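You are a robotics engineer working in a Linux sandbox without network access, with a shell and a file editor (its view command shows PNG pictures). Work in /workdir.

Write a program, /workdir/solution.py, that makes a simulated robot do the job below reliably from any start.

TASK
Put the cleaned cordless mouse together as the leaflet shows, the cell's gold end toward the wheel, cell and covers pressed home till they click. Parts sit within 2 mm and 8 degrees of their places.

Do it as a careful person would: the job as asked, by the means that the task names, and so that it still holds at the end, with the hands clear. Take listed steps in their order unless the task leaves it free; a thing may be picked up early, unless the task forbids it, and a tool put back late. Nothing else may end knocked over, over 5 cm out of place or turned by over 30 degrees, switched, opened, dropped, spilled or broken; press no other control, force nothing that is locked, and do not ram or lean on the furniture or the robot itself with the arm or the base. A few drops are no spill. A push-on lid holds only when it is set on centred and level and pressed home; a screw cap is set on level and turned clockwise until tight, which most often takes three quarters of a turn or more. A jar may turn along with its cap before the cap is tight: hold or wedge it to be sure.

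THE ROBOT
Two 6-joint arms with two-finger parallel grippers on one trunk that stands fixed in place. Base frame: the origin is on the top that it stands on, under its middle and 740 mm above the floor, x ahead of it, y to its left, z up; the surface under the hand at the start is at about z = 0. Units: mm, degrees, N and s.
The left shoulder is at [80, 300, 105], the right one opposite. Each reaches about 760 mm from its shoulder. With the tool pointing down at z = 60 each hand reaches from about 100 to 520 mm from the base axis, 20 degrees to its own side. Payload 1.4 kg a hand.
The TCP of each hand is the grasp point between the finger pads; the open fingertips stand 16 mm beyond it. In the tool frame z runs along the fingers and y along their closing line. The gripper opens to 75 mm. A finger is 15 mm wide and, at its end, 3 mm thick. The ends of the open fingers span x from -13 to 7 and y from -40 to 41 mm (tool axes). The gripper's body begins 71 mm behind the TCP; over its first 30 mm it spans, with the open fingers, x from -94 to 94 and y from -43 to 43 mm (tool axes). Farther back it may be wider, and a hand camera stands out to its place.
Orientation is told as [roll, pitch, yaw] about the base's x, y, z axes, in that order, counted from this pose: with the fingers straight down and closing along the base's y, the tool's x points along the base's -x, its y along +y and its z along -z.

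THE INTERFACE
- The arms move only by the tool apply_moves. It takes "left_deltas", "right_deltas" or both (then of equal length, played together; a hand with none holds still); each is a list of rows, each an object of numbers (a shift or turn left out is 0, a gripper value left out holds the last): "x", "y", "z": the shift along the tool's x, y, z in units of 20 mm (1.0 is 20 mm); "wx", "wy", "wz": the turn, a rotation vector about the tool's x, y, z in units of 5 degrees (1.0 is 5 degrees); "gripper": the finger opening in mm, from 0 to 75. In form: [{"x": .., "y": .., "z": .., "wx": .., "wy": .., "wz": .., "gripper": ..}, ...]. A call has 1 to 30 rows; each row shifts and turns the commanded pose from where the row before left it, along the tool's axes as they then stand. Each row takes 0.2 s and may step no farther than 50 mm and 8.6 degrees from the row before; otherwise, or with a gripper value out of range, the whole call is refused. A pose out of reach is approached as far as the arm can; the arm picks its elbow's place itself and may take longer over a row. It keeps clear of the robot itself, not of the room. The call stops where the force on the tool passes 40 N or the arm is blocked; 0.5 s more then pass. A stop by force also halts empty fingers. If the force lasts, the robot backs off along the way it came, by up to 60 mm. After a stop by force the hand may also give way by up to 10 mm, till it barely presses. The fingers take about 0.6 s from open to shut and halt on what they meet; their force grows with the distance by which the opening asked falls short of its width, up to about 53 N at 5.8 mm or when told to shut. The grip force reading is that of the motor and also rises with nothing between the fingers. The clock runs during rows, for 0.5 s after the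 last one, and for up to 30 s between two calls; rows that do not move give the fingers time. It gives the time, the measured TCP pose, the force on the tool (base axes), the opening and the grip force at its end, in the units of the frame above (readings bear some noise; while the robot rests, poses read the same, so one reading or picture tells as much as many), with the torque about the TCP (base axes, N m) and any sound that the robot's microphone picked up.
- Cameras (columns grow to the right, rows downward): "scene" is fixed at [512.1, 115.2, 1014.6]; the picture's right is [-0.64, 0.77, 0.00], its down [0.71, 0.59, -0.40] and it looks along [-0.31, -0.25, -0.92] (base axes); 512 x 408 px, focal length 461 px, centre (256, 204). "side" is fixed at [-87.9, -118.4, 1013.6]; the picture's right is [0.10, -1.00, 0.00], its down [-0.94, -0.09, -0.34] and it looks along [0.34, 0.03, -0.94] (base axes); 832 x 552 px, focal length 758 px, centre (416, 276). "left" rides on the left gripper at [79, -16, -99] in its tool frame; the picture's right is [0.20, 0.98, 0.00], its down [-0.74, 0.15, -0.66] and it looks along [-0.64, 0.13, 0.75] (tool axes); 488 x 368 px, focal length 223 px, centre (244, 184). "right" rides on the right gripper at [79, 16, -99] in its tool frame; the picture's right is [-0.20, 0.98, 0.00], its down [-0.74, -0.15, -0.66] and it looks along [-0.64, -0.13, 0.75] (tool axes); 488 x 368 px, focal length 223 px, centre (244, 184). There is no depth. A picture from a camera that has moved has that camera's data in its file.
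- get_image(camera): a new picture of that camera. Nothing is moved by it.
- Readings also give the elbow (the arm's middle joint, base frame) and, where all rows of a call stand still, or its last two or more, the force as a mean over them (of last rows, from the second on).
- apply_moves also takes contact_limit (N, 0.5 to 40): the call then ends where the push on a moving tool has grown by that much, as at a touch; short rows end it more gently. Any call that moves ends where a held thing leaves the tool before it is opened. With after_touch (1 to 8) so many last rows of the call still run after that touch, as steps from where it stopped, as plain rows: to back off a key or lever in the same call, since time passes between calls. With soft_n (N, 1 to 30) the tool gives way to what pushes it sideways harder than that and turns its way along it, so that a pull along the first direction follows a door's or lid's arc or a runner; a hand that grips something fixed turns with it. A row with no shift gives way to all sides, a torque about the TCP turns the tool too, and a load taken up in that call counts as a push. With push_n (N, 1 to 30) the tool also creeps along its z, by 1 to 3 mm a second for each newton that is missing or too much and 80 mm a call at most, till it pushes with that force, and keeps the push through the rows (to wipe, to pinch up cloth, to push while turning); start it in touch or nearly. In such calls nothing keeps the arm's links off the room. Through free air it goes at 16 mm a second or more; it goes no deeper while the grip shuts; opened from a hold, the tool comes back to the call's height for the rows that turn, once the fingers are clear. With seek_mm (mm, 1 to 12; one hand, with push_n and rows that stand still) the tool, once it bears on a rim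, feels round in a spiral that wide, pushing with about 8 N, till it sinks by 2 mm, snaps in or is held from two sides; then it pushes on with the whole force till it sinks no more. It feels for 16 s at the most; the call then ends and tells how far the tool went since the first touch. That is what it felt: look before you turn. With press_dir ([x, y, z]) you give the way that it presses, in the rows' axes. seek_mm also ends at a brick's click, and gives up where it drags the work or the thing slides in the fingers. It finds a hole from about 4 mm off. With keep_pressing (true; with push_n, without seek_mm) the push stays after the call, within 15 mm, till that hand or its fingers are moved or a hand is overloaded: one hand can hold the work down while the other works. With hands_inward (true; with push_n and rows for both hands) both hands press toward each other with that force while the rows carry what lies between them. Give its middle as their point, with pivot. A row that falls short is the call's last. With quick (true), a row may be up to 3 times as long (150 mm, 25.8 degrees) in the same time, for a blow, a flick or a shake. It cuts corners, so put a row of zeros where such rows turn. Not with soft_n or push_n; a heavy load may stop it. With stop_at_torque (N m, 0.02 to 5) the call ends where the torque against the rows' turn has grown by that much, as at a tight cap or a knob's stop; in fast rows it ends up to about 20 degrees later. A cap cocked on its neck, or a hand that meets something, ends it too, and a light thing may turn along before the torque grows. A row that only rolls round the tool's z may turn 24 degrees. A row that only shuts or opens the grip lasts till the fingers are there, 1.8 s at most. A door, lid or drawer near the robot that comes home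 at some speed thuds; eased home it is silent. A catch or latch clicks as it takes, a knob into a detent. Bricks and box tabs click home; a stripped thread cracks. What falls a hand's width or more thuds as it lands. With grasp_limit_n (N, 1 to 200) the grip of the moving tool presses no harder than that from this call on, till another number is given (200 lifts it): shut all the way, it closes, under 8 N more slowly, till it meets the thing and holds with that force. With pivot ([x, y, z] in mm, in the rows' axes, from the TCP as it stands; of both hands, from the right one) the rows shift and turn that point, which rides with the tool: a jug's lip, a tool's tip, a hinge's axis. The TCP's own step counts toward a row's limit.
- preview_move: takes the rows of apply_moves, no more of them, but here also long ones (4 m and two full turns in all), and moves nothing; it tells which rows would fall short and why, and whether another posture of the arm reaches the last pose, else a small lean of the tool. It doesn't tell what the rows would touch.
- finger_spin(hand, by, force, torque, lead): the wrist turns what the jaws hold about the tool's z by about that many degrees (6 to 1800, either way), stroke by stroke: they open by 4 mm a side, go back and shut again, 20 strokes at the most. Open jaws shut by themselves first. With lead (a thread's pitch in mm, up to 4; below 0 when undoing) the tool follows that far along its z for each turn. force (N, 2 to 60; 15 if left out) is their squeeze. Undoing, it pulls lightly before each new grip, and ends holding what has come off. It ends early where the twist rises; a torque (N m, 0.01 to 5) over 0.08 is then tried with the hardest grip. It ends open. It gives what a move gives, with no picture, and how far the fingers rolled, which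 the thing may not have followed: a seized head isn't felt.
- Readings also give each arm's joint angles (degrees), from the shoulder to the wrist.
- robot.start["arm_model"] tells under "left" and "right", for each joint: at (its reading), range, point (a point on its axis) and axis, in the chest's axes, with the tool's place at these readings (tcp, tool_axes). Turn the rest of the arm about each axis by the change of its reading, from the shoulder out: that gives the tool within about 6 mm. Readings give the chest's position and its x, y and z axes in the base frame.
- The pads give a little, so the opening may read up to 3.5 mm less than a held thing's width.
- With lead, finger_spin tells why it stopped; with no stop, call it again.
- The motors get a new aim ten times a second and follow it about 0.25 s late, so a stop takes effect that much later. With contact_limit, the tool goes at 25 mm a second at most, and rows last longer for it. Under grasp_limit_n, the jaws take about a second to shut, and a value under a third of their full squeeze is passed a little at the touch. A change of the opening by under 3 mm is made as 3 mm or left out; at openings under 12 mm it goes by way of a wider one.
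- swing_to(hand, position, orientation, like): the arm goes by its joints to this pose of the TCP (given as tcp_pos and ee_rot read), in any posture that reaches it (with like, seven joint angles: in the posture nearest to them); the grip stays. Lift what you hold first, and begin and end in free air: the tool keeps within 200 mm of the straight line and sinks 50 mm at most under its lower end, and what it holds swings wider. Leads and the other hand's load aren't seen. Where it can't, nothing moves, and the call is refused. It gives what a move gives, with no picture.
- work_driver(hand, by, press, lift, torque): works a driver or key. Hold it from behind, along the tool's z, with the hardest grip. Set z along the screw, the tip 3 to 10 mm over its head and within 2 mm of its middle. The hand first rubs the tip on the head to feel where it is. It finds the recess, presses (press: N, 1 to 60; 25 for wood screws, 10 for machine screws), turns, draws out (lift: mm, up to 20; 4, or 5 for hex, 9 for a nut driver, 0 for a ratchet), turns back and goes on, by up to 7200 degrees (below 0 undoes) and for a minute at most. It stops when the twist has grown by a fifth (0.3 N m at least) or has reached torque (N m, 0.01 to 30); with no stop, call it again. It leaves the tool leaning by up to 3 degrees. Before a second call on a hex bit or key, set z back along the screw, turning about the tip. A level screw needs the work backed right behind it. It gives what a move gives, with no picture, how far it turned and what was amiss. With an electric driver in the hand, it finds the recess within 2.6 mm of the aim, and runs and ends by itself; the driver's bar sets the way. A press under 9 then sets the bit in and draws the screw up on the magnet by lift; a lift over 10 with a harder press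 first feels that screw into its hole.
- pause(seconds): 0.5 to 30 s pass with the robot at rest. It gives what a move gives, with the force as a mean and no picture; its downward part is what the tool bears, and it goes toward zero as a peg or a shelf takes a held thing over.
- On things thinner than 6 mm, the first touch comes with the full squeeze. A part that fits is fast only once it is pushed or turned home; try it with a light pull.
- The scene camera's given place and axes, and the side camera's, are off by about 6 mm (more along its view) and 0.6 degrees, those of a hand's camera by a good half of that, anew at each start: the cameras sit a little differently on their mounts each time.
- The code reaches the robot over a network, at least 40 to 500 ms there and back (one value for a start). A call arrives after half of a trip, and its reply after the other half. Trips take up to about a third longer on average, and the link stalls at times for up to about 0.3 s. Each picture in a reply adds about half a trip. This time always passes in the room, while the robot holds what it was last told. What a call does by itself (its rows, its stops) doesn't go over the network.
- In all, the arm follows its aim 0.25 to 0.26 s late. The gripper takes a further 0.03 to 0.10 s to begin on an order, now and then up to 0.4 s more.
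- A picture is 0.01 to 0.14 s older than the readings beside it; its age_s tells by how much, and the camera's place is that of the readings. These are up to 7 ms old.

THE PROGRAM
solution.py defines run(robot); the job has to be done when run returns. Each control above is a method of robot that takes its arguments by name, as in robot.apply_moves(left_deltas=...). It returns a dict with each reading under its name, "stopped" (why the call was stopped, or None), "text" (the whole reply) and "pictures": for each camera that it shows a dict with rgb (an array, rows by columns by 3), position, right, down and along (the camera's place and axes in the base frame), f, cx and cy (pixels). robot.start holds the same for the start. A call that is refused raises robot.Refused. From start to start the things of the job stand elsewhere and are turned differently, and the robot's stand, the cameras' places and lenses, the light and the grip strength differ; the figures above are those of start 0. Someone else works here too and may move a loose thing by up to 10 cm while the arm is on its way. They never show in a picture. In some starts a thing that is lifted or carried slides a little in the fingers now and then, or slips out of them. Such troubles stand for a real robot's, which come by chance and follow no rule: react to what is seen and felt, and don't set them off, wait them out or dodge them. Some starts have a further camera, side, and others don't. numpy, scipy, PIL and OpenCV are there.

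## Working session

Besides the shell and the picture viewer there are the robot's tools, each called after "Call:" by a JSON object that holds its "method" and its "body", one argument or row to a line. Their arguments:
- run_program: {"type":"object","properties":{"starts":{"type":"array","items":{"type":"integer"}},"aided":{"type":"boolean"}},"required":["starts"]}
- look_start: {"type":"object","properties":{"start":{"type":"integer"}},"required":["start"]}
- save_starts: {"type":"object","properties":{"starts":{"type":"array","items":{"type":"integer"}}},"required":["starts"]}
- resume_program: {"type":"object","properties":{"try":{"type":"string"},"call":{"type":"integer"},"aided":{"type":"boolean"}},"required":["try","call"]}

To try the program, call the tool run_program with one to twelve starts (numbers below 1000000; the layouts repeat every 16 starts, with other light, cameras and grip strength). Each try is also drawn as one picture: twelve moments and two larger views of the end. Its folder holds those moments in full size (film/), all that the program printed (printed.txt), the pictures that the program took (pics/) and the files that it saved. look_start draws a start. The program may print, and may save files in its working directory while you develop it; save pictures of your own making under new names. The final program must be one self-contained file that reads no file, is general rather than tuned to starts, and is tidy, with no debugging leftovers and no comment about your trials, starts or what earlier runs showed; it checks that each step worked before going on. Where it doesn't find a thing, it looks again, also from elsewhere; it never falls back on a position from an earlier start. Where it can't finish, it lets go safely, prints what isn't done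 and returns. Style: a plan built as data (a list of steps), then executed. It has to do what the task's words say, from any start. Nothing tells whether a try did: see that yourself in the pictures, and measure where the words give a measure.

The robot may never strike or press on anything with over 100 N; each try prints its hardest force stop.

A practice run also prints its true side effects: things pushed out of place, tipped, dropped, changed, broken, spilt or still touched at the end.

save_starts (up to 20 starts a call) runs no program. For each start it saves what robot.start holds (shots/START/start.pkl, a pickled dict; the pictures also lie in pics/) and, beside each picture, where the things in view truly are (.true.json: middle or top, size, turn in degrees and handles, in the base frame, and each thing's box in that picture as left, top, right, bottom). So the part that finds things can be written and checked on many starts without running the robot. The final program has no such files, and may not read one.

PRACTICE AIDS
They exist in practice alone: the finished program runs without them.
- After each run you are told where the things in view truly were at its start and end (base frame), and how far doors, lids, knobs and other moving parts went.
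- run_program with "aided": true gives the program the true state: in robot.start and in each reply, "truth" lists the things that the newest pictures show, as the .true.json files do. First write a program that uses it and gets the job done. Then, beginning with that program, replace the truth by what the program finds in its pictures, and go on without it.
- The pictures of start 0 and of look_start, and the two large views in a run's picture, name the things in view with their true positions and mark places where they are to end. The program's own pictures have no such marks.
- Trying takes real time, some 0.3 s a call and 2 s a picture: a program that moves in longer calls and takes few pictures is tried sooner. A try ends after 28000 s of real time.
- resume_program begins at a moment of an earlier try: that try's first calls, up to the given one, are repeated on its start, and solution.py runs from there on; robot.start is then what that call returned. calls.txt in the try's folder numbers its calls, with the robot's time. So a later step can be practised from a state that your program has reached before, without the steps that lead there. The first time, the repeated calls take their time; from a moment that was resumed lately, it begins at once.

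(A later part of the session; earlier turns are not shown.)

```bash
cd /workdir/dev; ls; cat build.sh; wc -l p*.py; cat p1_geometry.py p2_models.py
```

```text
board3.pkl
build.sh
button3.pkl
button4.pkl
cell3.pkl
cell4.pkl
dv.py
e1.py
e2.py
e3.py
e4.py
e5.py
e6.py
e7.py
eng.py
finger.pkl
fit_all.py
fit_b.py
fit_f.py
fit_g.py
fit_shell.py
fs2.py
g_fit.py
g_fit2.py
g_load.py
g_scan.py
guard1.pkl
lib0.py
mont.py
mont2.py
p1_geometry.py
p2_models.py
p3_vision.py
p4_arm.py
p5_job.py
p9_dev.py
palm3.pkl
palm4.pkl
s.txt
shell.pkl
shell2.pkl
shell3.pkl
show.py
t1.py
t_a.py
t_cal.py
t_cell.py
t_depth.py
t_eval.py
t_mount.py
t_plan.py
t_scene.py
tones.pkl
tones.py
wheel3.pkl
#!/bin/bash
cd /workdir/dev; cat p1_geometry.py p2_models.py p3_vision.py p4_arm.py p5_job.py p9_dev.py > ../solution.py; python3 -m py_compile ../solution.py && rm -rf ../__pycache__; wc -l ../solution.py; date
   85 p1_geometry.py
  193 p2_models.py
  290 p3_vision.py
  252 p4_arm.py
  532 p5_job.py
   38 p9_dev.py
 1390 total
"""Puts a cordless mouse together: board, wheel, cell, button cover and palm cover into the shell.

The scene camera tells roughly where the parts lie. A hand's camera then fits a model of each part
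to its picture, and the arm is corrected until the part in the fingers is over its seat. Lengths
are in mm, angles in degrees, forces in N.
"""
import itertools
from dataclasses import dataclass, replace

import cv2
import numpy as np
from scipy.spatial import ConvexHull, cKDTree
from scipy.spatial.transform import Rotation


class Trouble(Exception):
    """A step went wrong in a way that another attempt may put right."""


# ---------------------------------------------------------------- poses (4 x 4 matrices)

def pose(rotation=np.eye(3), position=(0, 0, 0)):
    matrix = np.eye(4)
    matrix[:3, :3], matrix[:3, 3] = rotation, position
    return matrix


def turn(x=0, y=0, z=0):
    """The pose that is turned by this rotation vector."""
    return pose(cv2.Rodrigues(np.radians(np.array([x, y, z], float)))[0])


def shift(x=0, y=0, z=0):
    return pose(position=(x, y, z))


def flat(x, y, z, yaw):
    return shift(x, y, z) @ turn(z=yaw)


def inverse(matrix):
    return pose(matrix[:3, :3].T, -matrix[:3, :3].T @ matrix[:3, 3])


def apply(matrix, points):
    return np.asarray(points, float) @ matrix[:3, :3].T + matrix[:3, 3]


def twist(step):
    return shift(*step[:3]) @ turn(*step[3:])


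def untwist(matrix):
    return np.r_[matrix[:3, 3], Rotation.from_matrix(matrix[:3, :3]).as_rotvec(degrees=True)]


def gap(start, end):
    """Shift and rotation vector from one pose to another, along the base's axes."""
    return np.r_[end[:3, 3] - start[:3, 3], untwist(end @ inverse(start))[3:]]


def yaw_of(matrix):
    return np.degrees(np.arctan2(matrix[1, 0] - matrix[0, 1], matrix[0, 0] + matrix[1, 1]))


def tilt_of(matrix):
    return np.degrees(np.arccos(np.clip(matrix[2, 2], -1, 1)))


def wrap(angle):
    return (angle + 180) % 360 - 180


def length(vectors):
    return np.linalg.norm(vectors, axis=-1)


def unit(vectors):
    return vectors / np.maximum(length(vectors), 1e-9)[..., None]


def lattice(*axes):
    return np.stack(np.meshgrid(*axes), -1).astype(float)


# ---------------------------------------------------------------- shapes

TABLE, SHELL, BLACK, FINGER, WHITE, CIRCUIT, GOLD, BLUE, RED, STEEL, GREY, BRIGHT = range(12)


class Model:
    """A solid made of convex pieces, each given as (corners, stuff)."""

    def __init__(self, pieces):
        self.pieces = pieces
        points, planes, edges, owners = [], [], [], []
        for number, (corners, _) in enumerate(pieces):
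            hull = ConvexHull(corners)
            faces, face = np.unique(hull.equations.round(4), axis=0, return_inverse=True)
            face = face.ravel() + len(planes)
            for i, (triangle, beside) in enumerate(zip(hull.simplices + len(points), hull.neighbors)):
                edges += [(triangle[k - 1], triangle[k - 2], face[i], face[j])
                          for k, j in enumerate(beside) if j > i and face[i] != face[j]]
            owners += [number] * len(faces)
            points += list(hull.points)
            planes += list(faces)
        self.points, self.planes, self.edges, self.owners = map(np.array, (points, planes, edges, owners))
        self.stuffs = np.array([stuff for _, stuff in pieces])
        self.sharp = (self.planes[self.edges[:, 2], :3] * self.planes[self.edges[:, 3], :3]).sum(1) < 0.85

    def heights(self, eye):
        """How far the eye stands in front of each face."""
        return self.planes[:, :3] @ eye + self.planes[:, 3]

    def cast(self, eye, rays):
        """For each ray, one over the depth at which it meets the solid (0: never) and the stuff there."""
        heights = self.heights(eye)
        heights[abs(heights) < 1e-6] = -1e-6
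        scaled = (-self.planes[:, :3] / heights[:, None]).astype(np.float32)
        entry, leave = np.zeros((2, len(self.pieces), len(rays)), np.float32)
        for bound, faces, extreme in ((entry, heights > 0, np.minimum), (leave, heights < 0, np.maximum)):
            pieces, first = np.unique(self.owners[faces], return_index=True)
            bound[pieces] = extreme.reduceat(rays.astype(np.float32) @ scaled[faces].T, first, axis=1).T
        nearness = np.where(entry > np.maximum(leave, 0), entry, 0)
        return nearness.max(0), self.stuffs[nearness.argmax(0)]


def box(xs, ys, zs):
    return list(itertools.product(xs, ys, zs))


def lathe(axis, profile, at=(0, 0, 0), sides=24):
    """A round solid about the x, y or z axis, from pairs of radius and place along that axis."""
    angles = np.linspace(0, 2 * np.pi, sides, endpoint=False)
    ring = np.c_[np.cos(angles), np.sin(angles)]
    return np.vstack([np.insert(radius * ring, axis, along, axis=1) for radius, along in profile]) + at


def outline(inset, z, count=49):
    """The mouse's oval outline; the first half of its points goes round the front."""
    angles = np.linspace(0, 2 * np.pi, count)
    ring = np.c_[np.cos(angles), np.sin(angles)]
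    ring /= (abs(ring) ** 2.6).sum(1, keepdims=True) ** (1 / 2.6)
    return np.c_[ring * (27 - inset, 54 - inset), np.full(count, z)]


def wall(corners, sections, stuff):
    rings = [outline(inset, z) for inset, z in corners]
    return [(np.vstack([ring[k:k + 2] for ring in rings]), stuff) for k in range(sections)]


def mirrored(pieces):
    return pieces + [(np.multiply(corners, (-1, 1, 1)), stuff) for corners, stuff in pieces]


def moved(pieces, place):
    return [(apply(place, corners), stuff) for corners, stuff in pieces]


def shell_pieces():
    return [(np.vstack([outline(1, 0), outline(0, 1.5), outline(0, 5)]), SHELL),
            *wall([(2.5, 4.9), (4.5, 9.9), (4.65, 9.9), (4.65, 4.9)], 48, SHELL),
            *mirrored([(lathe(2, [(1.5, 1), (1.5, 9.5), (0.5, 12.2)], (10, 12, 0), 12), SHELL),
                       (box((7.55, 10), (-5, -1), (5, 15.3)), SHELL),
                       (box((7.55, 10), (-40, -36), (5, 15.3)), SHELL)]),
            (box((-4.5, 4.5), (6, 7), (5, 18.9)), GOLD),
            (box((-4.5, 4.5), (-48.3, -47.5), (5, 18.9)), STEEL),
            (box((11.9, 18.1), (-8.8, -7.4), (5, 5.1)), WHITE),
            (box((14.3, 15.7), (-11.2, -5), (5, 5.1)), WHITE),
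            (box((12, 17.8), (-31.8, -29), (5, 5.1)), WHITE)]


def board_pieces():
    horns = [(box((4.6, 7.9), (inner, outer), (11.9, 13.7)) + box((6, 7.9), (flare, outer), (16,)), WHITE)
             for inner, flare, outer in ((2.05, 0, -1.5), (5.95, 8, 9.5))]
    return [(box((-15, 15), (-15, 15), (0, 1.45)), CIRCUIT),
            (box((-4, 4), (-14, -9.2), (1.45, 3.6)), BLACK),
            *mirrored([(lathe(2, [(4.3, 1.45), (4.3, 1.5)], (10, -10, 0)), WHITE),
                       (lathe(2, [(2.15, 1.45), (2.15, 1.55)], (10, -10, 0)), CIRCUIT),
                       (box((4.6, 7.9), (-1.5, 9.5), (1.45, 11.9)), WHITE), *horns,
                       (box((9.35, 14.5), (1, 13), (1.45, 7.2)), BLACK),
                       (box((10.8, 13.2), (8.8, 10.4), (7.2, 7.9)), RED)])]


def wheel_pieces():
    return [(lathe(0, [(10.8, -3.5), (12, -2), (12, 2), (10.8, 3.5)], sides=36), BLACK),
            (lathe(0, [(8.5, -3.6), (8.5, 3.6)]), WHITE),
            (lathe(0, [(1.5, -8.5), (1.5, 8.5)], sides=16), WHITE)]


def cell_pieces():
    return [(lathe(1, [(7.15, -25), (7.15, 9.2)], sides=32), BLUE),
            (lathe(1, [(7.15, 9.2), (7.15, 24)], sides=32), GOLD),
            (lathe(1, [(2.4, 24), (2.4, 25.2)], sides=16), STEEL)]


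def button_cover_pieces():
    def half_width(y):
        return 27 * (1 - (y / 54) ** 2.6) ** (1 / 2.6)

    def roof(x, y):
        ridge = (12.8 + 2.2 * y / 54) * (1 - y / 54)
        return x, y, 16.6 + ridge * max(1 - (abs(x) / half_width(y)) ** 2.44, 0) ** 0.48

    rows = 54 * np.sin(np.linspace(0, 1.44, 13))
    button = [roof(5.3 + (half_width(y) - 5.3) * part, y)
              for y in rows for part in (0, 0.3, 0.55, 0.72, 0.85, 0.94, 0.985, 1)]
    strips = [([roof(x, y) for x in (-5.3, 5.3) for y in ends] + box((-5.3, 5.3), ends, (16.6,)), GREY)
              for ends in ((0, 13), (39.5, 53.6))]
    pieces = (wall([(0, 0), (2, 0), (0, 16.6), (2, 16.6)], 24, BLACK) + strips
              + mirrored([(button + box((5.3,), rows, (16.6,)), BLACK)]))
    return moved(pieces, shift(y=-26.9))


def palm_cover_pieces():
    rim = outline(0, 0)[:25]
    lengthwise = (rim[:, 1] / 54) ** 2
    dome = [np.c_[rim[:, :2] * size, 17 + 12.1 * ((1 - lengthwise) * (1 - size ** 2.74) ** 0.55
                                                  + lengthwise * (1 - size ** 3.3) ** 0.58)]
            for size in (1, 0.985, 0.95, 0.89, 0.8, 0.68, 0.52, 0.3, 0)]
    pieces = wall([(0, 0), (2, 0), (0, 17), (2, 17)], 24, RED) + [(np.vstack(dome), RED)]
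    return moved(pieces, flat(0, 26.9, 0, 180))


def finger_model(opening, last=-56):
    """Both fingers in the tool's frame, from their tips back to the given z."""
    sections = [box((-3.5, 5.7), (0.1, 2.3), (14.9,)), box((-5.8, 6.7), (0.1, 2.8), (13.4,)),
                box((-17.5, 6.7), (0.1, 5.1), (0.2,)), box((-29, 6.7), (0.9, 7.4), (-12.7,)),
                box((-17.6 + 0.9 * last, 6.7), (0.1 - 0.06 * last, 2.1 - 0.42 * last), (last,))]
    finger = moved([(sum(sections[:4], []), FINGER), (sum(sections[3:], []), FINGER)], shift(y=opening / 2))
    return Model(finger + [(corners * (1, -1, 1), stuff) for corners, stuff in finger])


FINGERTIPS = np.array([1.0, 0.0, 15.0])  # the middle of the fingers' end in the tool's frame
LEAFLET = Model([(box((0, 193), (-210, 210), (0,)) + box((135,), (-210, 210), (265,)), WHITE)])


@dataclass(eq=False)
class Part:
    """A part of the mouse. Its y axis points to the mouse's nose; the fingers close along its x."""
    name: str
    model: Model
    rest: float             # height of its origin over the table
    seat: tuple             # place of its origin in the shell
    grip: tuple             # where the fingertips go
    width: float            # between the fingers
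    squeeze: float
    way_in: tuple = ()      # stations on the way down to the seat: offset along y, height, allowed error
    clicks: bool = False    # whether it is pressed home
    spin: int = None        # the axis about which it looks the same
    view: float = 0         # how much better its seat is seen from the nose than from the tail
    pitch: float = 0        # the hand's pitch at which its seat is seen best

    def __post_init__(self):
        self.top = self.model.points[:, 2].max()
        self.radius = np.sqrt(ConvexHull(self.model.points[:, :2]).volume / np.pi)
        rays = lattice(np.arange(-60, 60), np.arange(-60, 60), [-1000]).reshape(-1, 3)
        nearness, stuffs = self.model.cast(np.array([0, 0, 1000]), rays)
        self.mix = np.bincount(stuffs[nearness > 0], minlength=BRIGHT + 1) / (nearness > 0).sum()

    def spread(self, *values):
        """Uncertainties of its pose, less the turn that cannot be seen."""
        return np.where(np.arange(-3, 3) == (np.nan if self.spin is None else self.spin), 0.01, values)


BOTTOM = Part('bottom shell', Model(shell_pieces()), 0, (0, 0, 0), (0, -4, 3), 54, 20)
BOARD = Part('board', Model(board_pieces()), 0, (0, 22, 5), (0, 4, 10.3), 15.8, 18,
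             ((2.2, 21, 1.2), (0.6, 10.5, 0.6)), view=-6, pitch=10)
WHEEL = Part('wheel', Model(wheel_pieces()), 12, (0, 26, 18.5), (0, 0, 4.8), 7, 18,
             ((0, 18.5, 0.7),), spin=0, pitch=10)
CELL = Part('cell', Model(cell_pieces()), 7.25, (0, -20.8, 13), (0, 0, -3.8), 14.5, 30,
            ((0, 17, 0.6),), clicks=True, spin=1, view=6, pitch=19)
BUTTON_COVER = Part('button cover', Model(button_cover_pieces()), 0, (0, 27, 5), (0, -15, 7), 54, 25,
                    ((0, 26, 2.5), (0.2, 9, 0.7)), clicks=True, view=-40)
PALM_COVER = Part('palm cover', Model(palm_cover_pieces()), 0, (0, -27, 5), (0, 15, 7), 54, 25,
                  ((-4, 33, 2), (-1, 9, 0.7)), clicks=True, view=40)
PARTS = (BOTTOM, BOARD, WHEEL, CELL, BUTTON_COVER, PALM_COVER)
```

```bash
cd /workdir/dev; cat p3_vision.py
```

```text
# ---------------------------------------------------------------- seeing

# Each stuff's tone: brightness, red over green and blue over green, as logarithms relative to the
# table in the same picture. Rows: stuff, mean tone, spread.
TONES = [(TABLE, (-.3, 0, -.01), (.42, .06, .05)), (SHELL, (-.8, .23, .15), (.45, .09, .07)),
         (SHELL, (-2, .17, .1), (.5, .12, .1)), (BLACK, (-1.15, .21, .11), (.4, .11, .09)),
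         (BLACK, (-2.2, .15, .05), (.5, .15, .13)), (FINGER, (-1.35, .18, .06), (.38, .11, .08)),
         (WHITE, (0, .26, .08), (.45, .09, .07)), (WHITE, (-.8, .22, .03), (.35, .08, .06)),
         (CIRCUIT, (-.85, -.12, -.12), (.4, .2, .14)), (CIRCUIT, (-1.9, -.25, -.22), (.5, .2, .15)),
         (GOLD, (-.6, .47, -.7), (.6, .15, .3)), (GOLD, (-1.9, .2, -.6), (.4, .2, .3)),
         (BLUE, (-1.3, -.06, .6), (.8, .2, .25)), (RED, (-.8, 1.25, .08), (.6, .45, .13)),
         (STEEL, (-.5, .24, .1), (.7, .12, .12)), (GREY, (-.65, .23, .15), (.45, .09, .07)),
         (BRIGHT, (0, .2, .1), (.4, .5, .4))]
COLOURS = np.array([(118, 160, 136), (72, 77, 77), (45, 49, 47), (36, 42, 37), (170, 175, 160), (50, 80, 58),
                    (150, 126, 45), (33, 50, 85), (140, 40, 37), (105, 108, 100), (78, 84, 83),
                    (140, 160, 145)], float)
SHADES = np.array([(1 / 3, 1, 0), (1 / 3, -1, -1.5), (1 / 3, 0, 1.5)])  # colour to lightness and two hues
LOOKS = COLOURS / COLOURS[TABLE] @ SHADES
BLUR = 0.4  # pixels by which an outline may look wider or narrower than it is


@dataclass(eq=False)
class Body:
    """A model at a pose, with the pose that is expected of it and by how much it may differ."""
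    model: Model
    pose: np.ndarray
    spread: np.ndarray = None
    expected: np.ndarray = None
    fit: float = 0.0        # the share of its edges that the picture bears out


class Shot:
    """A picture, its camera's pose, and the known bodies that stand in the way."""

    def __init__(self, picture, camera=None, blockers=(), background=TABLE):
        self.rgb = picture['rgb'].astype(np.float32)
        self.focal, self.centre = picture['f'], np.array([picture['cx'], picture['cy']]) - 0.5
        self.camera = self.told_camera(picture) if camera is None else camera
        self.blockers, self.background = list(blockers), background
        self.table = self.table_colour()
        self.agreement = self.agreements(cv2.GaussianBlur(self.rgb, (0, 0), 0.6))
        grey = cv2.GaussianBlur(self.rgb.mean(2), (0, 0), 0.7)
        contrast = abs(grey / (cv2.medianBlur(grey.astype(np.uint8), 25) + 1.0) - 1)
        self.occupied = np.maximum(1 - self.agreement[TABLE], np.clip(5 * contrast - 0.5, 0, 1)).astype(np.float32)
        self.shades = ((self.rgb + 4) / self.table @ SHADES).astype(np.float32)
        self.visible = np.ones(self.rgb.shape[:2], np.float32)
        for body in blockers:
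            self.hide(body)

    @staticmethod
    def told_camera(picture):
        axes = np.array([picture['right'], picture['down'], picture['along']]).T
        return pose(Rotation.from_matrix(axes).as_matrix(), picture['position'])

    def table_colour(self):
        colours = cv2.blur(self.rgb, (5, 5))[::3, ::3].reshape(-1, 3) + 4
        red, blue = np.log(colours[:, ::2] / colours[:, 1:2]).T
        green = colours[(red < -0.17) & (red > -0.8) & (blue < 0.1) & (blue > -0.5) & (colours[:, 1] > 60)]
        if len(green) < 50:
            raise Trouble('the table is not in view')
        low, high = np.percentile(green[:, 1], [50, 90])
        return np.median(green[(green[:, 1] >= low) & (green[:, 1] <= high)], axis=0)

    def tones(self, colours):
        red, green, blue = np.moveaxis(np.log((np.maximum(colours, 0) + 4) / self.table), -1, 0)
        return np.stack([(red + green + blue) / 3, red - green, blue - green], -1)

    def agreements(self, colours):
        """For each stuff, from 0 to 1, how well the colours agree with it."""
        tones = self.tones(colours)
        misfit = np.full((BRIGHT + 1,) + tones.shape[:-1], np.inf, np.float32)
        for stuff, mean, spread in TONES:
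            misfit[stuff] = np.minimum(misfit[stuff], (((tones - mean) / spread) ** 2).sum(-1))
        return 1 / (1 + (np.maximum(misfit - 0.6 * misfit[:BRIGHT].min(0), 0) / 6) ** 2)

    def hide(self, body):
        for corners, _ in body.model.pieces:
            corners = apply(inverse(self.camera) @ body.pose, corners)
            if corners[:, 2].min() > 5:
                hull = cv2.convexHull(self.pixels(corners).round().astype(np.int32))
                cv2.fillConvexPoly(self.visible, hull, 0)

    def pixels(self, points):
        """Where points, given in the camera's frame, show in the picture."""
        return self.centre + self.focal * points[..., :2] / np.maximum(points[..., 2:], 1)

    def read(self, layer, points):
        """The values of a layer of the picture at a grid of points in the base frame."""
        pixels = self.pixels(apply(inverse(self.camera), points))
        return cv2.remap(layer, pixels.astype(np.float32), None, cv2.INTER_LINEAR)

    def cast(self, bodies, pixels):
        rays = np.c_[(pixels - self.centre) / self.focal, np.ones(len(pixels))]
        nearness, stuffs = np.zeros(len(rays)), np.full(len(rays), self.background)
        for body in bodies:
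            camera = inverse(body.pose) @ self.camera
            near, stuff = body.model.cast(camera[:3, 3], rays @ camera[:3, :3].T)
            nearness, stuffs = np.maximum(nearness, near), np.where(near > nearness, stuff, stuffs)
        return nearness, stuffs

    def slide(self, body, reach, others=()):
        """Shifts a body across the view, by up to reach, to where its colours agree best with the
        picture and the table shows all round it. Gives the agreement, from 0 to 1."""
        seen = inverse(self.camera) @ body.pose
        corners = self.pixels(apply(seen, body.model.points))
        step = max(np.ptp(corners, axis=0).max() / 44, 0.4)
        size = (np.ptp(corners, axis=0) / step).astype(int) + 9
        origin = corners.min(0) - 4 * step
        grid = origin + step * lattice(range(size[0]), range(size[1]))
        nearness, stuffs = (layer.reshape(size[::-1]) for layer in self.cast([body], grid.reshape(-1, 2)))
        inside = nearness > 0
        around = (cv2.dilate(inside.astype(np.uint8), np.ones((7, 7))) > 0) & ~inside
        if others:
            near, stuff = (layer.reshape(size[::-1]) for layer in self.cast(others, grid.reshape(-1, 2)))
            inside, stuffs = inside & (near < nearness), np.where(near > nearness, stuff, stuffs)
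        weights = np.where(inside, np.bincount(stuffs[inside], minlength=BRIGHT + 1)[stuffs] + 4.0, np.inf) ** -0.5
        weights = 0.65 * weights / max(weights.sum(), 1e-6) + 0.35 * around / max(around.sum(), 1)

        cells = int(reach * self.focal / max(seen[2, 3], 30) / step)
        window = origin + step * lattice(range(-cells, size[0] + cells), range(-cells, size[1] + cells))

        def correlate(layer, mask):
            layer = cv2.remap(layer, window.astype(np.float32), None, cv2.INTER_LINEAR)
            return cv2.matchTemplate(layer, mask.astype(np.float32), cv2.TM_CCORR)

        shown = correlate(self.visible, weights)
        agreed = sum(correlate(self.agreement[stuff] * self.visible, weights * (stuffs == stuff))
                     for stuff in np.unique(stuffs)) / (0.85 * shown + 0.15)
        area = (inside | around) / max((inside | around).sum(), 1)
        look = cv2.GaussianBlur(LOOKS[stuffs], (0, 0), 0.5 / step)
        look -= (look * area[..., None]).sum((0, 1))
        shades, shown = self.shades * self.visible[..., None], correlate(self.visible, area) + 1e-3
        variance = correlate((self.shades * shades).sum(2), area) + correlate(self.visible, area * (look ** 2).sum(2))
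        covariance = correlate(shades, look * area[..., None])
        for k in range(3):
            seen_sum, look_sum = correlate(shades[..., k], area), correlate(self.visible, area * look[..., k])
            variance -= (seen_sum ** 2 + look_sum ** 2) / shown
            covariance -= seen_sum * look_sum / shown
        alike = 2 * covariance / (variance + 0.003)
        scores = (agreed + alike) / 2
        _, best, _, at = cv2.minMaxLoc(scores)
        offset = (np.array(at) - cells) * step * seen[2, 3] / self.focal
        body.pose = shift(*self.camera[:3, :2] @ offset) @ body.pose
        return best

    def edges(self, body, scene, creases):
        """Points on the body's edges that should show: in its own frame, as pixels, the way across
        the edge, the stuffs on the two sides, and the side (1, -1 or 0) on which the surface falls away."""
        model, seen = body.model, inverse(self.camera) @ body.pose
        one, other = (model.heights(inverse(seen)[:3, 3]) > 0)[model.edges[:, 2:].T]
        ends = model.points[model.edges[(one != other) | (one & other & model.sharp & creases), :2]]
        lines = np.diff(self.pixels(apply(seen, ends)), axis=1)[:, 0]
        reached = np.cumsum(length(lines))
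        stops = np.arange(0.5, reached[-1], max(1, reached[-1] / 2500))
        which = np.searchsorted(reached, stops)
        left = ((reached[which] - stops) / length(lines)[which])[:, None]
        points = ends[which, 0] * left + ends[which, 1] * (1 - left)
        pixels, depth = self.pixels(apply(seen, points)), apply(seen, points)[:, 2]
        across = unit(lines[which, ::-1] * (1, -1))
        nearness, stuffs = (layer.reshape(4, -1) for layer in self.cast(
            scene, np.vstack([pixels + offset * across for offset in (-0.03, 0.03, -0.8, 0.8)])))
        depths = 1 / np.maximum(nearness[:2], 1e-6)
        bend = abs(nearness[2:].sum(0) - nearness[:2].sum(0)) * depth * self.focal
        outward = np.sign(depths[1] - depths[0]) * (np.ptp(depths, axis=0) > 0.7)
        real = (stuffs[0] != stuffs[1]) | creases & ((outward != 0) | (bend > 0.4))
        keep = (real & (depths.max(0) > depth - 0.3) & (stuffs[:2] == stuffs[2:]).all(0)
                & (pixels > 3).all(1) & (pixels < np.subtract(self.rgb.shape[1::-1], 4)).all(1))
        return points[keep], pixels[keep], across[keep], stuffs[:2, keep], outward[keep]

    def offsets(self, pixels, across, stuffs, reach):
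        """How far across each expected edge the picture has one between those stuffs, and how surely."""
        offsets = np.arange(-4 * reach - 8, 4 * reach + 9) / 4
        line = pixels[:, None] + across[:, None] * offsets[:, None]
        colours = sum(cv2.remap(self.rgb, (line + side * across[:, None, ::-1] * (1, -1)).astype(np.float32),
                                None, cv2.INTER_CUBIC, borderMode=cv2.BORDER_REPLICATE)
                      for side in (-0.7, 0, 0.7)) / 3
        rows, offsets = np.arange(len(pixels)), offsets[8:-8]
        before, after = self.agreements(colours)[stuffs, rows]
        agreed = np.maximum(before[:, :-16], before[:, 3:-13]) * np.maximum(after[:, 16:], after[:, 13:-3])
        change = colours[:, 10:-6] - colours[:, 6:-10]
        contrast, strength = COLOURS[stuffs[1]] - COLOURS[stuffs[0]], length(change)
        faint = length(contrast) < 40
        right_way = faint[:, None] | ((unit(change) * unit(contrast)[:, None]).sum(-1) > -0.1)
        peaks = strength * right_way * (strength >= np.roll(strength, 1, 1)) * (strength > np.roll(strength, -1, 1))
        best = 1 + (np.sqrt(peaks) * agreed * np.exp(-(offsets / reach) ** 2 * 0.8))[:, 1:-1].argmax(1)
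        left, middle, right = (strength[rows, best + k] for k in (-1, 0, 1))
        found = offsets[best] + np.clip(0.5 * (left - right) / np.minimum(left - 2 * middle + right, -1e-6), -1, 1) / 4
        return found, np.clip((peaks[rows, best] - 5) / 25, 0, 1) * agreed[rows, best] * np.where(faint, 0.5, 1), faint

    def fit(self, bodies, reaches=(4, 3, 2, 1.5, 1.5)):
        """Adjusts the bodies' poses until their edges lie on the picture's."""
        for body in bodies:
            body.expected = body.pose if body.expected is None else body.expected
        for reach, body in itertools.product(reaches, bodies):
            points, pixels, across, stuffs, outward = self.edges(body, bodies + self.blockers, reach < 3)
            if len(points) < 12:
                body.fit = 0.0
                continue
            found, sure, faint = self.offsets(pixels, across, stuffs, reach)
            seen = inverse(self.camera) @ body.pose
            spots = apply(seen, points)
            slope = np.c_[across, -(across * spots[:, :2]).sum(1) / spots[:, 2]] * self.focal / spots[:, 2:]
            slope = slope @ seen[:3, :3]
            slopes = np.c_[slope, np.radians(np.cross(points, slope)), outward]
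            prior, back = np.r_[body.spread, BLUR] ** -2.0, np.r_[untwist(inverse(body.pose) @ body.expected), 0]
            step = np.zeros(7)
            for scale in np.maximum(0.3, reach / 3 * 0.7 ** np.arange(6)):
                weights = sure / (1 + ((found - slopes @ step) / scale) ** 2) ** 2 / scale ** 2 / 3
                information = slopes.T @ (slopes * weights[:, None]) + np.diag(prior)
                step = np.linalg.solve(information, slopes.T @ (weights * found) + prior * back)
            body.pose = body.pose @ twist(step[:6])
            borne_out = (abs(found - slopes @ step) < 0.7) & (sure > 0.1)
            body.fit = (borne_out & ~faint).sum() / ((~faint).sum() + 5)

    def spots(self, part, count):
        """The places on the table that look most like a lone thing of the part's size and colours."""
        grid = lattice(WORK_X, WORK_Y, [part.rest + part.top / 2])[:, :, 0]
        size = part.radius / (WORK_X[1] - WORK_X[0])
        radii = length(lattice(*[np.arange(-int(2.2 * size), int(2.2 * size) + 1)] * 2)) / size

        def mean(layer, region):
            return cv2.filter2D(self.read(layer * self.occupied * self.visible, grid), -1, region / region.sum())

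        scores = sum(share * np.minimum(mean(self.agreement[stuff], radii < 0.9) / share ** 0.5, 1)
                     for stuff, share in enumerate(part.mix) if share > 0.02)
        scores = scores - 1.2 * mean(1, (radii > 1.5) & (radii < 2.2))
        scores = cv2.GaussianBlur(scores, (0, 0), 0.2 * size)
        peaks = (scores == cv2.dilate(scores, np.ones((int(size) * 2 + 1,) * 2))) & (scores > 0.1)
        return grid[peaks][np.argsort(-scores[peaks])[:count], :2]

    def find(self, part, spots):
        """The best match for the part lying at one of these spots: (agreement, body), or (0, None)."""
        matches = []
        for x, y in spots:
            trials = [Body(part.model, flat(x, y, part.rest, yaw)) for yaw in range(0, 180 if part is WHEEL else 360, 15)]
            scores = np.array([self.slide(body, 8 + part.radius / 2) for body in trials])
            peaks = (scores >= np.roll(scores, 1)) & (scores >= np.roll(scores, -1))
            matches += [(scores[k], trials[k]) for k in np.flatnonzero(peaks)]
        matches.sort(key=lambda match: -match[0])
        best = (0.0, None)
        for score, body in matches[:5]:
            if score > max(matches[0][0] - 0.15, 0.45):
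                self.ground(body, part)
                self.slide(body, 4)
                body.spread = part.spread(8, 8, 5, 2, 2, 10)
                self.fit([body])
                best = max(best, (self.rate(body), body), key=lambda match: match[0])
        return best

    def best(self, part, places, reach):
        """The best match for the part lying within reach of one of these poses: (agreement, body)."""
        body = max((Body(part.model, place) for place in places), key=lambda body: self.slide(body, reach))
        body.spread = part.spread(8, 8, 8, 3, 3, 10)
        self.fit([body], (6, 4, 3, 2, 1.5, 1.5))
        return self.rate(body), body

    def rate(self, body, others=()):
        """How well the picture bears out a fitted body's colours and edges, from 0 to 1."""
        return 0.7 * self.slide(body, 0, others) + 0.3 * body.fit

    def ground(self, body, part):
        """Moves a body along the line of sight until it rests on the table."""
        sight = body.pose[:3, 3] - self.camera[:3, 3]
        body.pose = shift(*sight * (part.rest - body.pose[2, 3]) / sight[2]) @ body.pose


WORK_X, WORK_Y = np.arange(0, 540, 2.0), np.arange(-450, 450, 2.0)  # the stretch of table that is searched


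def find_leaflet(shot):
    """The leaflet's stand as a body, found by its foot and its lower sides; None if it is not in view."""
    def edge_points(inset):
        up = np.linspace(15, 110, 6)
        foot = [(inset * 0.45 if inset > 0 else inset, y, max(inset, 0) * 0.89) for y in np.linspace(-195, 195, 22)]
        return np.array(foot + [(0.45 * s, side * (210 - inset), 0.89 * s) for s in up for side in (-1, 1)])

    paper = cv2.dilate(shot.agreement[WHITE] * (1 - shot.agreement[TABLE]), np.ones((3, 3)))

    def search(xs, ys, yaws, inset):
        places = lattice(xs, ys, [0]).reshape(-1, 1, 3)
        scores = [sum(shot.read(layer, places + apply(turn(z=yaw), edge_points(side * inset))).mean(1)
                      for layer, side in ((paper, 1), (shot.agreement[TABLE], -1))) / 2 for yaw in yaws]
        k, i = np.unravel_index(np.argmax(scores), np.shape(scores))
        return scores[k][i], places[i, 0, 0], places[i, 0, 1], yaws[k]

    _, x, y, yaw = search(np.arange(320, 700, 10), np.arange(-420, 420, 14), np.arange(-48, 49, 4), 14)
    score, x, y, yaw = search(x + np.arange(-20, 21, 2), y + np.arange(-20, 21, 3), yaw + np.arange(-5, 6), 4)
    return Body(LEAFLET, flat(x, y, 0, yaw), fit=score) if score > 0.7 else None
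```

```bash
cd /workdir/dev; cat p4_arm.py
```

```text
# ---------------------------------------------------------------- moving

DOWN = np.diag([-1.0, 1.0, -1.0, 1.0])                    # the tool with its fingers straight down
JOINTS = [0, 1, 3, 4, 5, 6]                               # of the seven readings, those that move
STIFFNESS = np.radians([80, 80, 80, 10, 10, 10]) * 1000   # N mm for each degree off its aim
JERK = np.array([0.12, 0.18, 0.16, 0.15, 0.13, 0.1])      # by how much a joint's slip misses its aim
SUBSETS = np.array(list(itertools.product((False, True), repeat=6)))[1:]
# Balls (x, y, z, radius) that hold the camera, the gripper's body, the wrist and the fingers.
HAND = np.array([(82, 0, -108, 36), (-8, 40, -72, 26), (-8, -40, -72, 26), (-70, 40, -72, 26), (-70, -40, -72, 26),
                 (-44, 0, -125, 35), (-44, 0, -185, 45), (-4, 38, 4, 10), (-4, -38, 4, 10)], float)


def distance_to_rod(points, start, end):
    along = np.subtract(end, start)
    share = np.clip((points - start) @ along / (along @ along), 0, 1)
    return length(points - start - share[:, None] * along)


class Arm:
    """One arm with its gripper and camera. Its joints stick and slip, so each is aimed past its goal
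    by the lag that it has lately shown in that direction."""

    def __init__(self, robot, side):
        self.robot, self.side = robot, side
        self.outward = 1 if side == 'left' else -1
        model = robot.start['arm_model'][side]
        chest = np.array(robot.start['chest position'])
        self.zero, self.limits = np.array(model['at'])[JOINTS], np.array(model['range'])[JOINTS]
        self.points, self.axes = np.array(model['point'])[JOINTS] + chest, unit(np.array(model['axis'])[JOINTS])
        self.flange = pose(Rotation.from_matrix(np.transpose(model['tool_axes'])).as_matrix(), model['tcp'] + chest)
        self.skew = np.zeros(3)          # how the hand is turned from its reading, along the arm's heading
        self.clicks = 0
        self.note(robot.start)
        self.aim = self.reading
        self.lag = np.array([[0.45, 1.15, 0.75, 0.75, 0.8, 0.8], [-0.45, -1.65, -0.7, -1.1, -0.8, -0.9]])
        self.mount = inverse(self.tool) @ Shot.told_camera(robot.start['pictures'][side])
        self.parked = False
        self.held = self.in_hand = None  # the part in the fingers and its pose in the tool's frame
        self.grip = None                 # the tool's pose in that part's frame, as it was meant to be

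    def chain(self, joints):
        """The tool's pose as the robot reads it, and a point and the direction of each joint's axis."""
        link, points, axes = np.eye(4), [], []
        for point, axis, angle in zip(self.points, self.axes, joints - self.zero):
            points.append(apply(link, point))
            axes.append(link[:3, :3] @ axis)
            step = turn(*axis * angle)
            step[:3, 3] = point - step[:3, :3] @ point
            link = link @ step
        return link @ self.flange, np.array(points), np.array(axes)

    def skewed(self, reading, joints):
        """Where the tool truly is at a reading, as far as that is known."""
        return pose((turn(*apply(turn(z=joints[0]), self.skew)) @ reading)[:3, :3], reading[:3, 3])

    def tool_at(self, joints):
        return self.skewed(self.chain(joints)[0], joints)

    def learn(self, rotation, bodies):
        """Takes in that the hand, and so all that it has just seen, is further turned by this much."""
        before = self.tool
        self.skew = np.clip(self.skew + apply(turn(z=-self.joints[0]), rotation), -11, 11)
        self.tool = self.skewed(self.reading, self.joints)
        for body in bodies:
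            body.pose = self.tool @ inverse(before) @ body.pose

    def jacobian(self, joints):
        """The tool's pose, and its shift and turn for a degree of each joint."""
        tool, points, axes = self.chain(joints)
        return self.skewed(tool, joints), np.vstack([np.radians(np.cross(axes, tool[:3, 3] - points)).T, axes.T])

    def solve(self, goal, joints=None):
        """The joint angles for a pose of the tool, or None."""
        if joints is None:
            x, y, _ = apply(goal, (-44, 0, -166)) - self.points[0]
            heading = np.degrees(np.arctan2(y, x))
            joints = self.zero.copy()
            joints[0] = heading * self.axes[0, 2]
            joints[5] = wrap(yaw_of(goal @ DOWN) - heading) * np.sign(self.axes[5, 2])
        for _ in range(20):
            tool, jacobian = self.jacobian(joints)
            error = gap(tool, goal)
            if length(error) < 0.01:
                return joints
            step = np.linalg.solve(jacobian.T @ jacobian + 0.002 * np.eye(6), jacobian.T @ error)
            joints = joints + step * min(1, 25 / abs(step).max())
        return None

    def margin(self, joints):
        """How far the joints are from the ends of their ranges."""
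        return -np.inf if joints is None else min(*joints - self.limits[:, 0], *self.limits[:, 1] - joints)

    def clearance(self, joints, leaflet):
        """The room between the hand and the table or leaflet, and between the hand and the robot."""
        tool, points, _ = self.chain(joints)
        centres = np.vstack([apply(tool, HAND[:, :3]), points[3], (points[2] + points[3]) / 2])
        radii = np.r_[HAND[:, 3], 50, 45]
        room = (centres[:7, 2] - radii[:7]).min() - 10
        if leaflet is not None:
            outside = apply(inverse(leaflet.pose), centres) @ LEAFLET.planes[:, :3].T + LEAFLET.planes[:, 3]
            room = min(room, (outside.max(1) - radii).min())
        base = self.points[0] * (1, 1, 0)
        rods = [((0, 0, 0), (-20, 0, 600), 22), ((0, 0, 0), (0, 0, 20), 52),
                (base, base + (0, 0, 105), 55), (points[1], points[2], 45)]
        return room, min((distance_to_rod(centres, *rod[:2]) - rod[2] - radii)[:9].min() for rod in rods)

    def note(self, reply):
        rotation = Rotation.from_euler('xyz', reply[self.side + '_ee_rot'], degrees=True).as_matrix()
        self.reading = pose(rotation, reply[self.side + '_tcp_pos']) @ DOWN
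        read = np.array(reply[self.side + '_joint angles'])[JOINTS]
        self.tool = self.skewed(self.reading, read)
        solved = self.solve(self.tool, read)
        self.joints = read if solved is None else solved
        self.opening = reply[self.side + '_grip_width']
        self.bearing = reply[self.side + '_force'][2] > 5.5  # whether the tool presses down on something
        self.clicks += any(sound in str(reply.get('heard')) for sound in ('snap', 'click'))

    @staticmethod
    def row(start, end):
        step = untwist(inverse(start) @ end) / (20, 20, 20, 5, 5, 5)
        return dict(zip(('x', 'y', 'z', 'wx', 'wy', 'wz'), map(float, step)))

    def send(self, rows, **options):
        for first in range(0, len(rows), 30):
            reply = self.robot.apply_moves(**{self.side + '_deltas': rows[first:first + 30]}, **options)
            self.note(reply)
            if reply['stopped'] or 'out of reach' in reply['text']:
                self.regain()
                raise Trouble(f"the {self.side} arm was stopped ({reply['stopped'] or 'out of reach'})")

    def regain(self):
        """After a stop the arm's aim is not known: lifts the hand and sets the aim anew."""
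        up = self.row(self.reading, shift(z=12) @ self.reading)
        self.note(self.robot.apply_moves(**{self.side + '_deltas': [up] * 4 + [{}]}))
        self.aim = self.reading
        angles = Rotation.from_matrix((self.aim @ DOWN)[:3, :3]).as_euler('xyz', degrees=True)
        try:
            self.robot.swing_to(hand=self.side, position=self.aim[:3, 3].tolist(), orientation=angles.tolist(),
                                like=np.insert(self.joints, 2, 0).tolist())
        except self.robot.Refused:
            pass
        self.note(self.robot.pause(seconds=1))

    def play(self, aims, opening=None):
        """Gives the motors these joint angles, one after the other."""
        rows = []
        for joints in aims:
            start, goal = self.aim, self.chain(joints)[0]
            whole = untwist(inverse(start) @ goal)
            count = 1 + int(max(length(whole[:3]) / 48, length(whole[3:]) / 8.3))
            for k in range(1, count + 1):
                step = start @ twist(whole * k / count)
                rows.append(self.row(self.aim, step))
                self.aim = step
        if opening is not None:
            rows[0]['gripper'] = float(opening)
        self.send(rows + [{}])

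    def follow(self, path, opening=None, touching=False):
        """Takes the joints along a path, with their lag made up for."""
        before, lead, aims = self.joints, self.lag.mean(0), []
        way = np.zeros(6)
        for joints in path:
            way = np.where(abs(joints - before) > 0.01, np.sign(joints - before), way)
            lead = np.where(way > 0, self.lag[0], np.where(way < 0, self.lag[1], lead))
            if not aims:
                aims += [before + 0.8 * lead] * 2
            aims.append(joints + lead)
            before = joints
        start = self.joints
        self.parked = False
        self.play(aims, opening)
        if not touching and not self.bearing:
            moving = np.flatnonzero((way != 0) & (way * (path[-1] - start) > 0))
            change = np.clip(path[-1] - self.joints, -0.8, 0.8)
            self.lag[(way[moving] < 0).astype(int), moving] += 0.45 * change[moving]
            self.lag = np.clip(self.lag, [[-0.3], [-3]], [[3], [0.3]])

    def line(self, goal, step=6):
        """The joints' path that takes the tool straight to a pose."""
        whole, joints, path = untwist(inverse(self.tool) @ goal), self.joints, []
        count = 2 + int(max(length(whole[:3]) / step, length(whole[3:]) / 4))
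        for k in range(1, count + 1):
            joints = self.solve(self.tool @ twist(whole * k / count), joints)
            if self.margin(joints) < -0.5:
                raise Trouble(f'the {self.side} arm cannot reach far enough')
            path.append(joints)
        return path

    def settle(self, goal, tolerance):
        """Brings the tool to a pose within a tolerance (shifts and turns along the base's axes).
        Every joint that moves slips by chance, so the last steps are made with as few as will do.
        If the tool comes to bear on something, it stays above that; gives by how much the pose was raised."""
        height = goal[2, 3]
        if length(gap(self.tool, goal)[:3]) > 6:
            self.follow(self.line(goal))
        for _ in range(7):
            if self.bearing:
                self.play([self.joints])
                goal = shift(z=max(0, self.tool[2, 3] + 1.5 - goal[2, 3])) @ goal
            if (abs(gap(self.tool, goal)) < tolerance).all():
                break
            effect = self.jacobian(self.joints)[1] / np.array(tolerance)[:, None]
            wanted = effect @ (self.line(goal)[-1] - self.joints)
            steps = [np.linalg.lstsq(effect * subset, wanted, rcond=None)[0] * subset for subset in SUBSETS]
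            misses = [((effect @ step - wanted) ** 2).sum() + ((effect * JERK * subset) ** 2).sum()
                      for step, subset in zip(steps, SUBSETS)]
            self.follow([self.joints + steps[np.argmin(misses)]])
        return goal[2, 3] - height

    def lean(self, force):
        """Pushes straight down with a force on what the tool touches, then eases off."""
        start = self.joints
        give = -force * np.degrees(self.jacobian(start)[1][2]) / STIFFNESS
        lead = np.where(give > 0, self.lag[0], self.lag[1]) * np.minimum(abs(give), 1)
        self.play([start + lead + give * share for share in (0.15, 0.3, 0.5, 0.7, 0.85, 1, 1, 1)])
        self.play([self.joints + give * share for share in (0.6, 0.3, 0.1, 0)])

    def rise(self, height):
        self.follow(self.line(shift(z=height) @ self.tool))

    def fingers(self, opening, squeeze=200):
        self.send([{'gripper': float(opening)}] + [{}] * 3, grasp_limit_n=squeeze)

    def allows(self, path):
        """Whether the robot's own guard lets the arm take this path and move a little about its end."""
        picks = np.unique(np.linspace(0, len(path) - 1, 22).round().astype(int))
        poses = [self.aim] + [self.chain(path[k])[0] for k in picks]
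        poses += [shift(*offset) @ poses[-1] for offset in ((7, 0, 0), (0, 7, 0), (-7, 0, 0), (0, -7, 0))]
        rows = [self.row(start, end) for start, end in zip(poses, poses[1:])]
        return 'would meet' not in self.robot.preview_move(**{self.side + '_deltas': rows})['text']

    def look(self, past_held=True):
        """A picture of the hand's camera, in which the fingers, and unless told otherwise the
        part that they hold, count as standing in the way."""
        picture = self.robot.get_image(camera=self.side)['pictures'][self.side]
        blockers = [Body(finger_model(self.opening), self.tool)]
        if self.held and past_held:
            blockers.append(Body(self.held.model, self.tool @ self.in_hand))
        return Shot(picture, self.tool @ self.mount, blockers)

    def calibrate(self, picture):
        """Finds where the camera sits on the hand from how it sees the open fingers."""
        shot = Shot(picture, self.mount, background=BRIGHT)
        fingers = Body(finger_model(self.opening, -40), np.eye(4), np.array([3, 3, 3, 0.2, 0.2, 0.2]), np.eye(4))
        shot.slide(fingers, 12)
        shot.fit([fingers], (6, 5, 4, 3, 3, 3))
        if fingers.fit > 0.5:
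            self.mount = inverse(fingers.pose) @ self.mount
        return fingers.fit > 0.5
```

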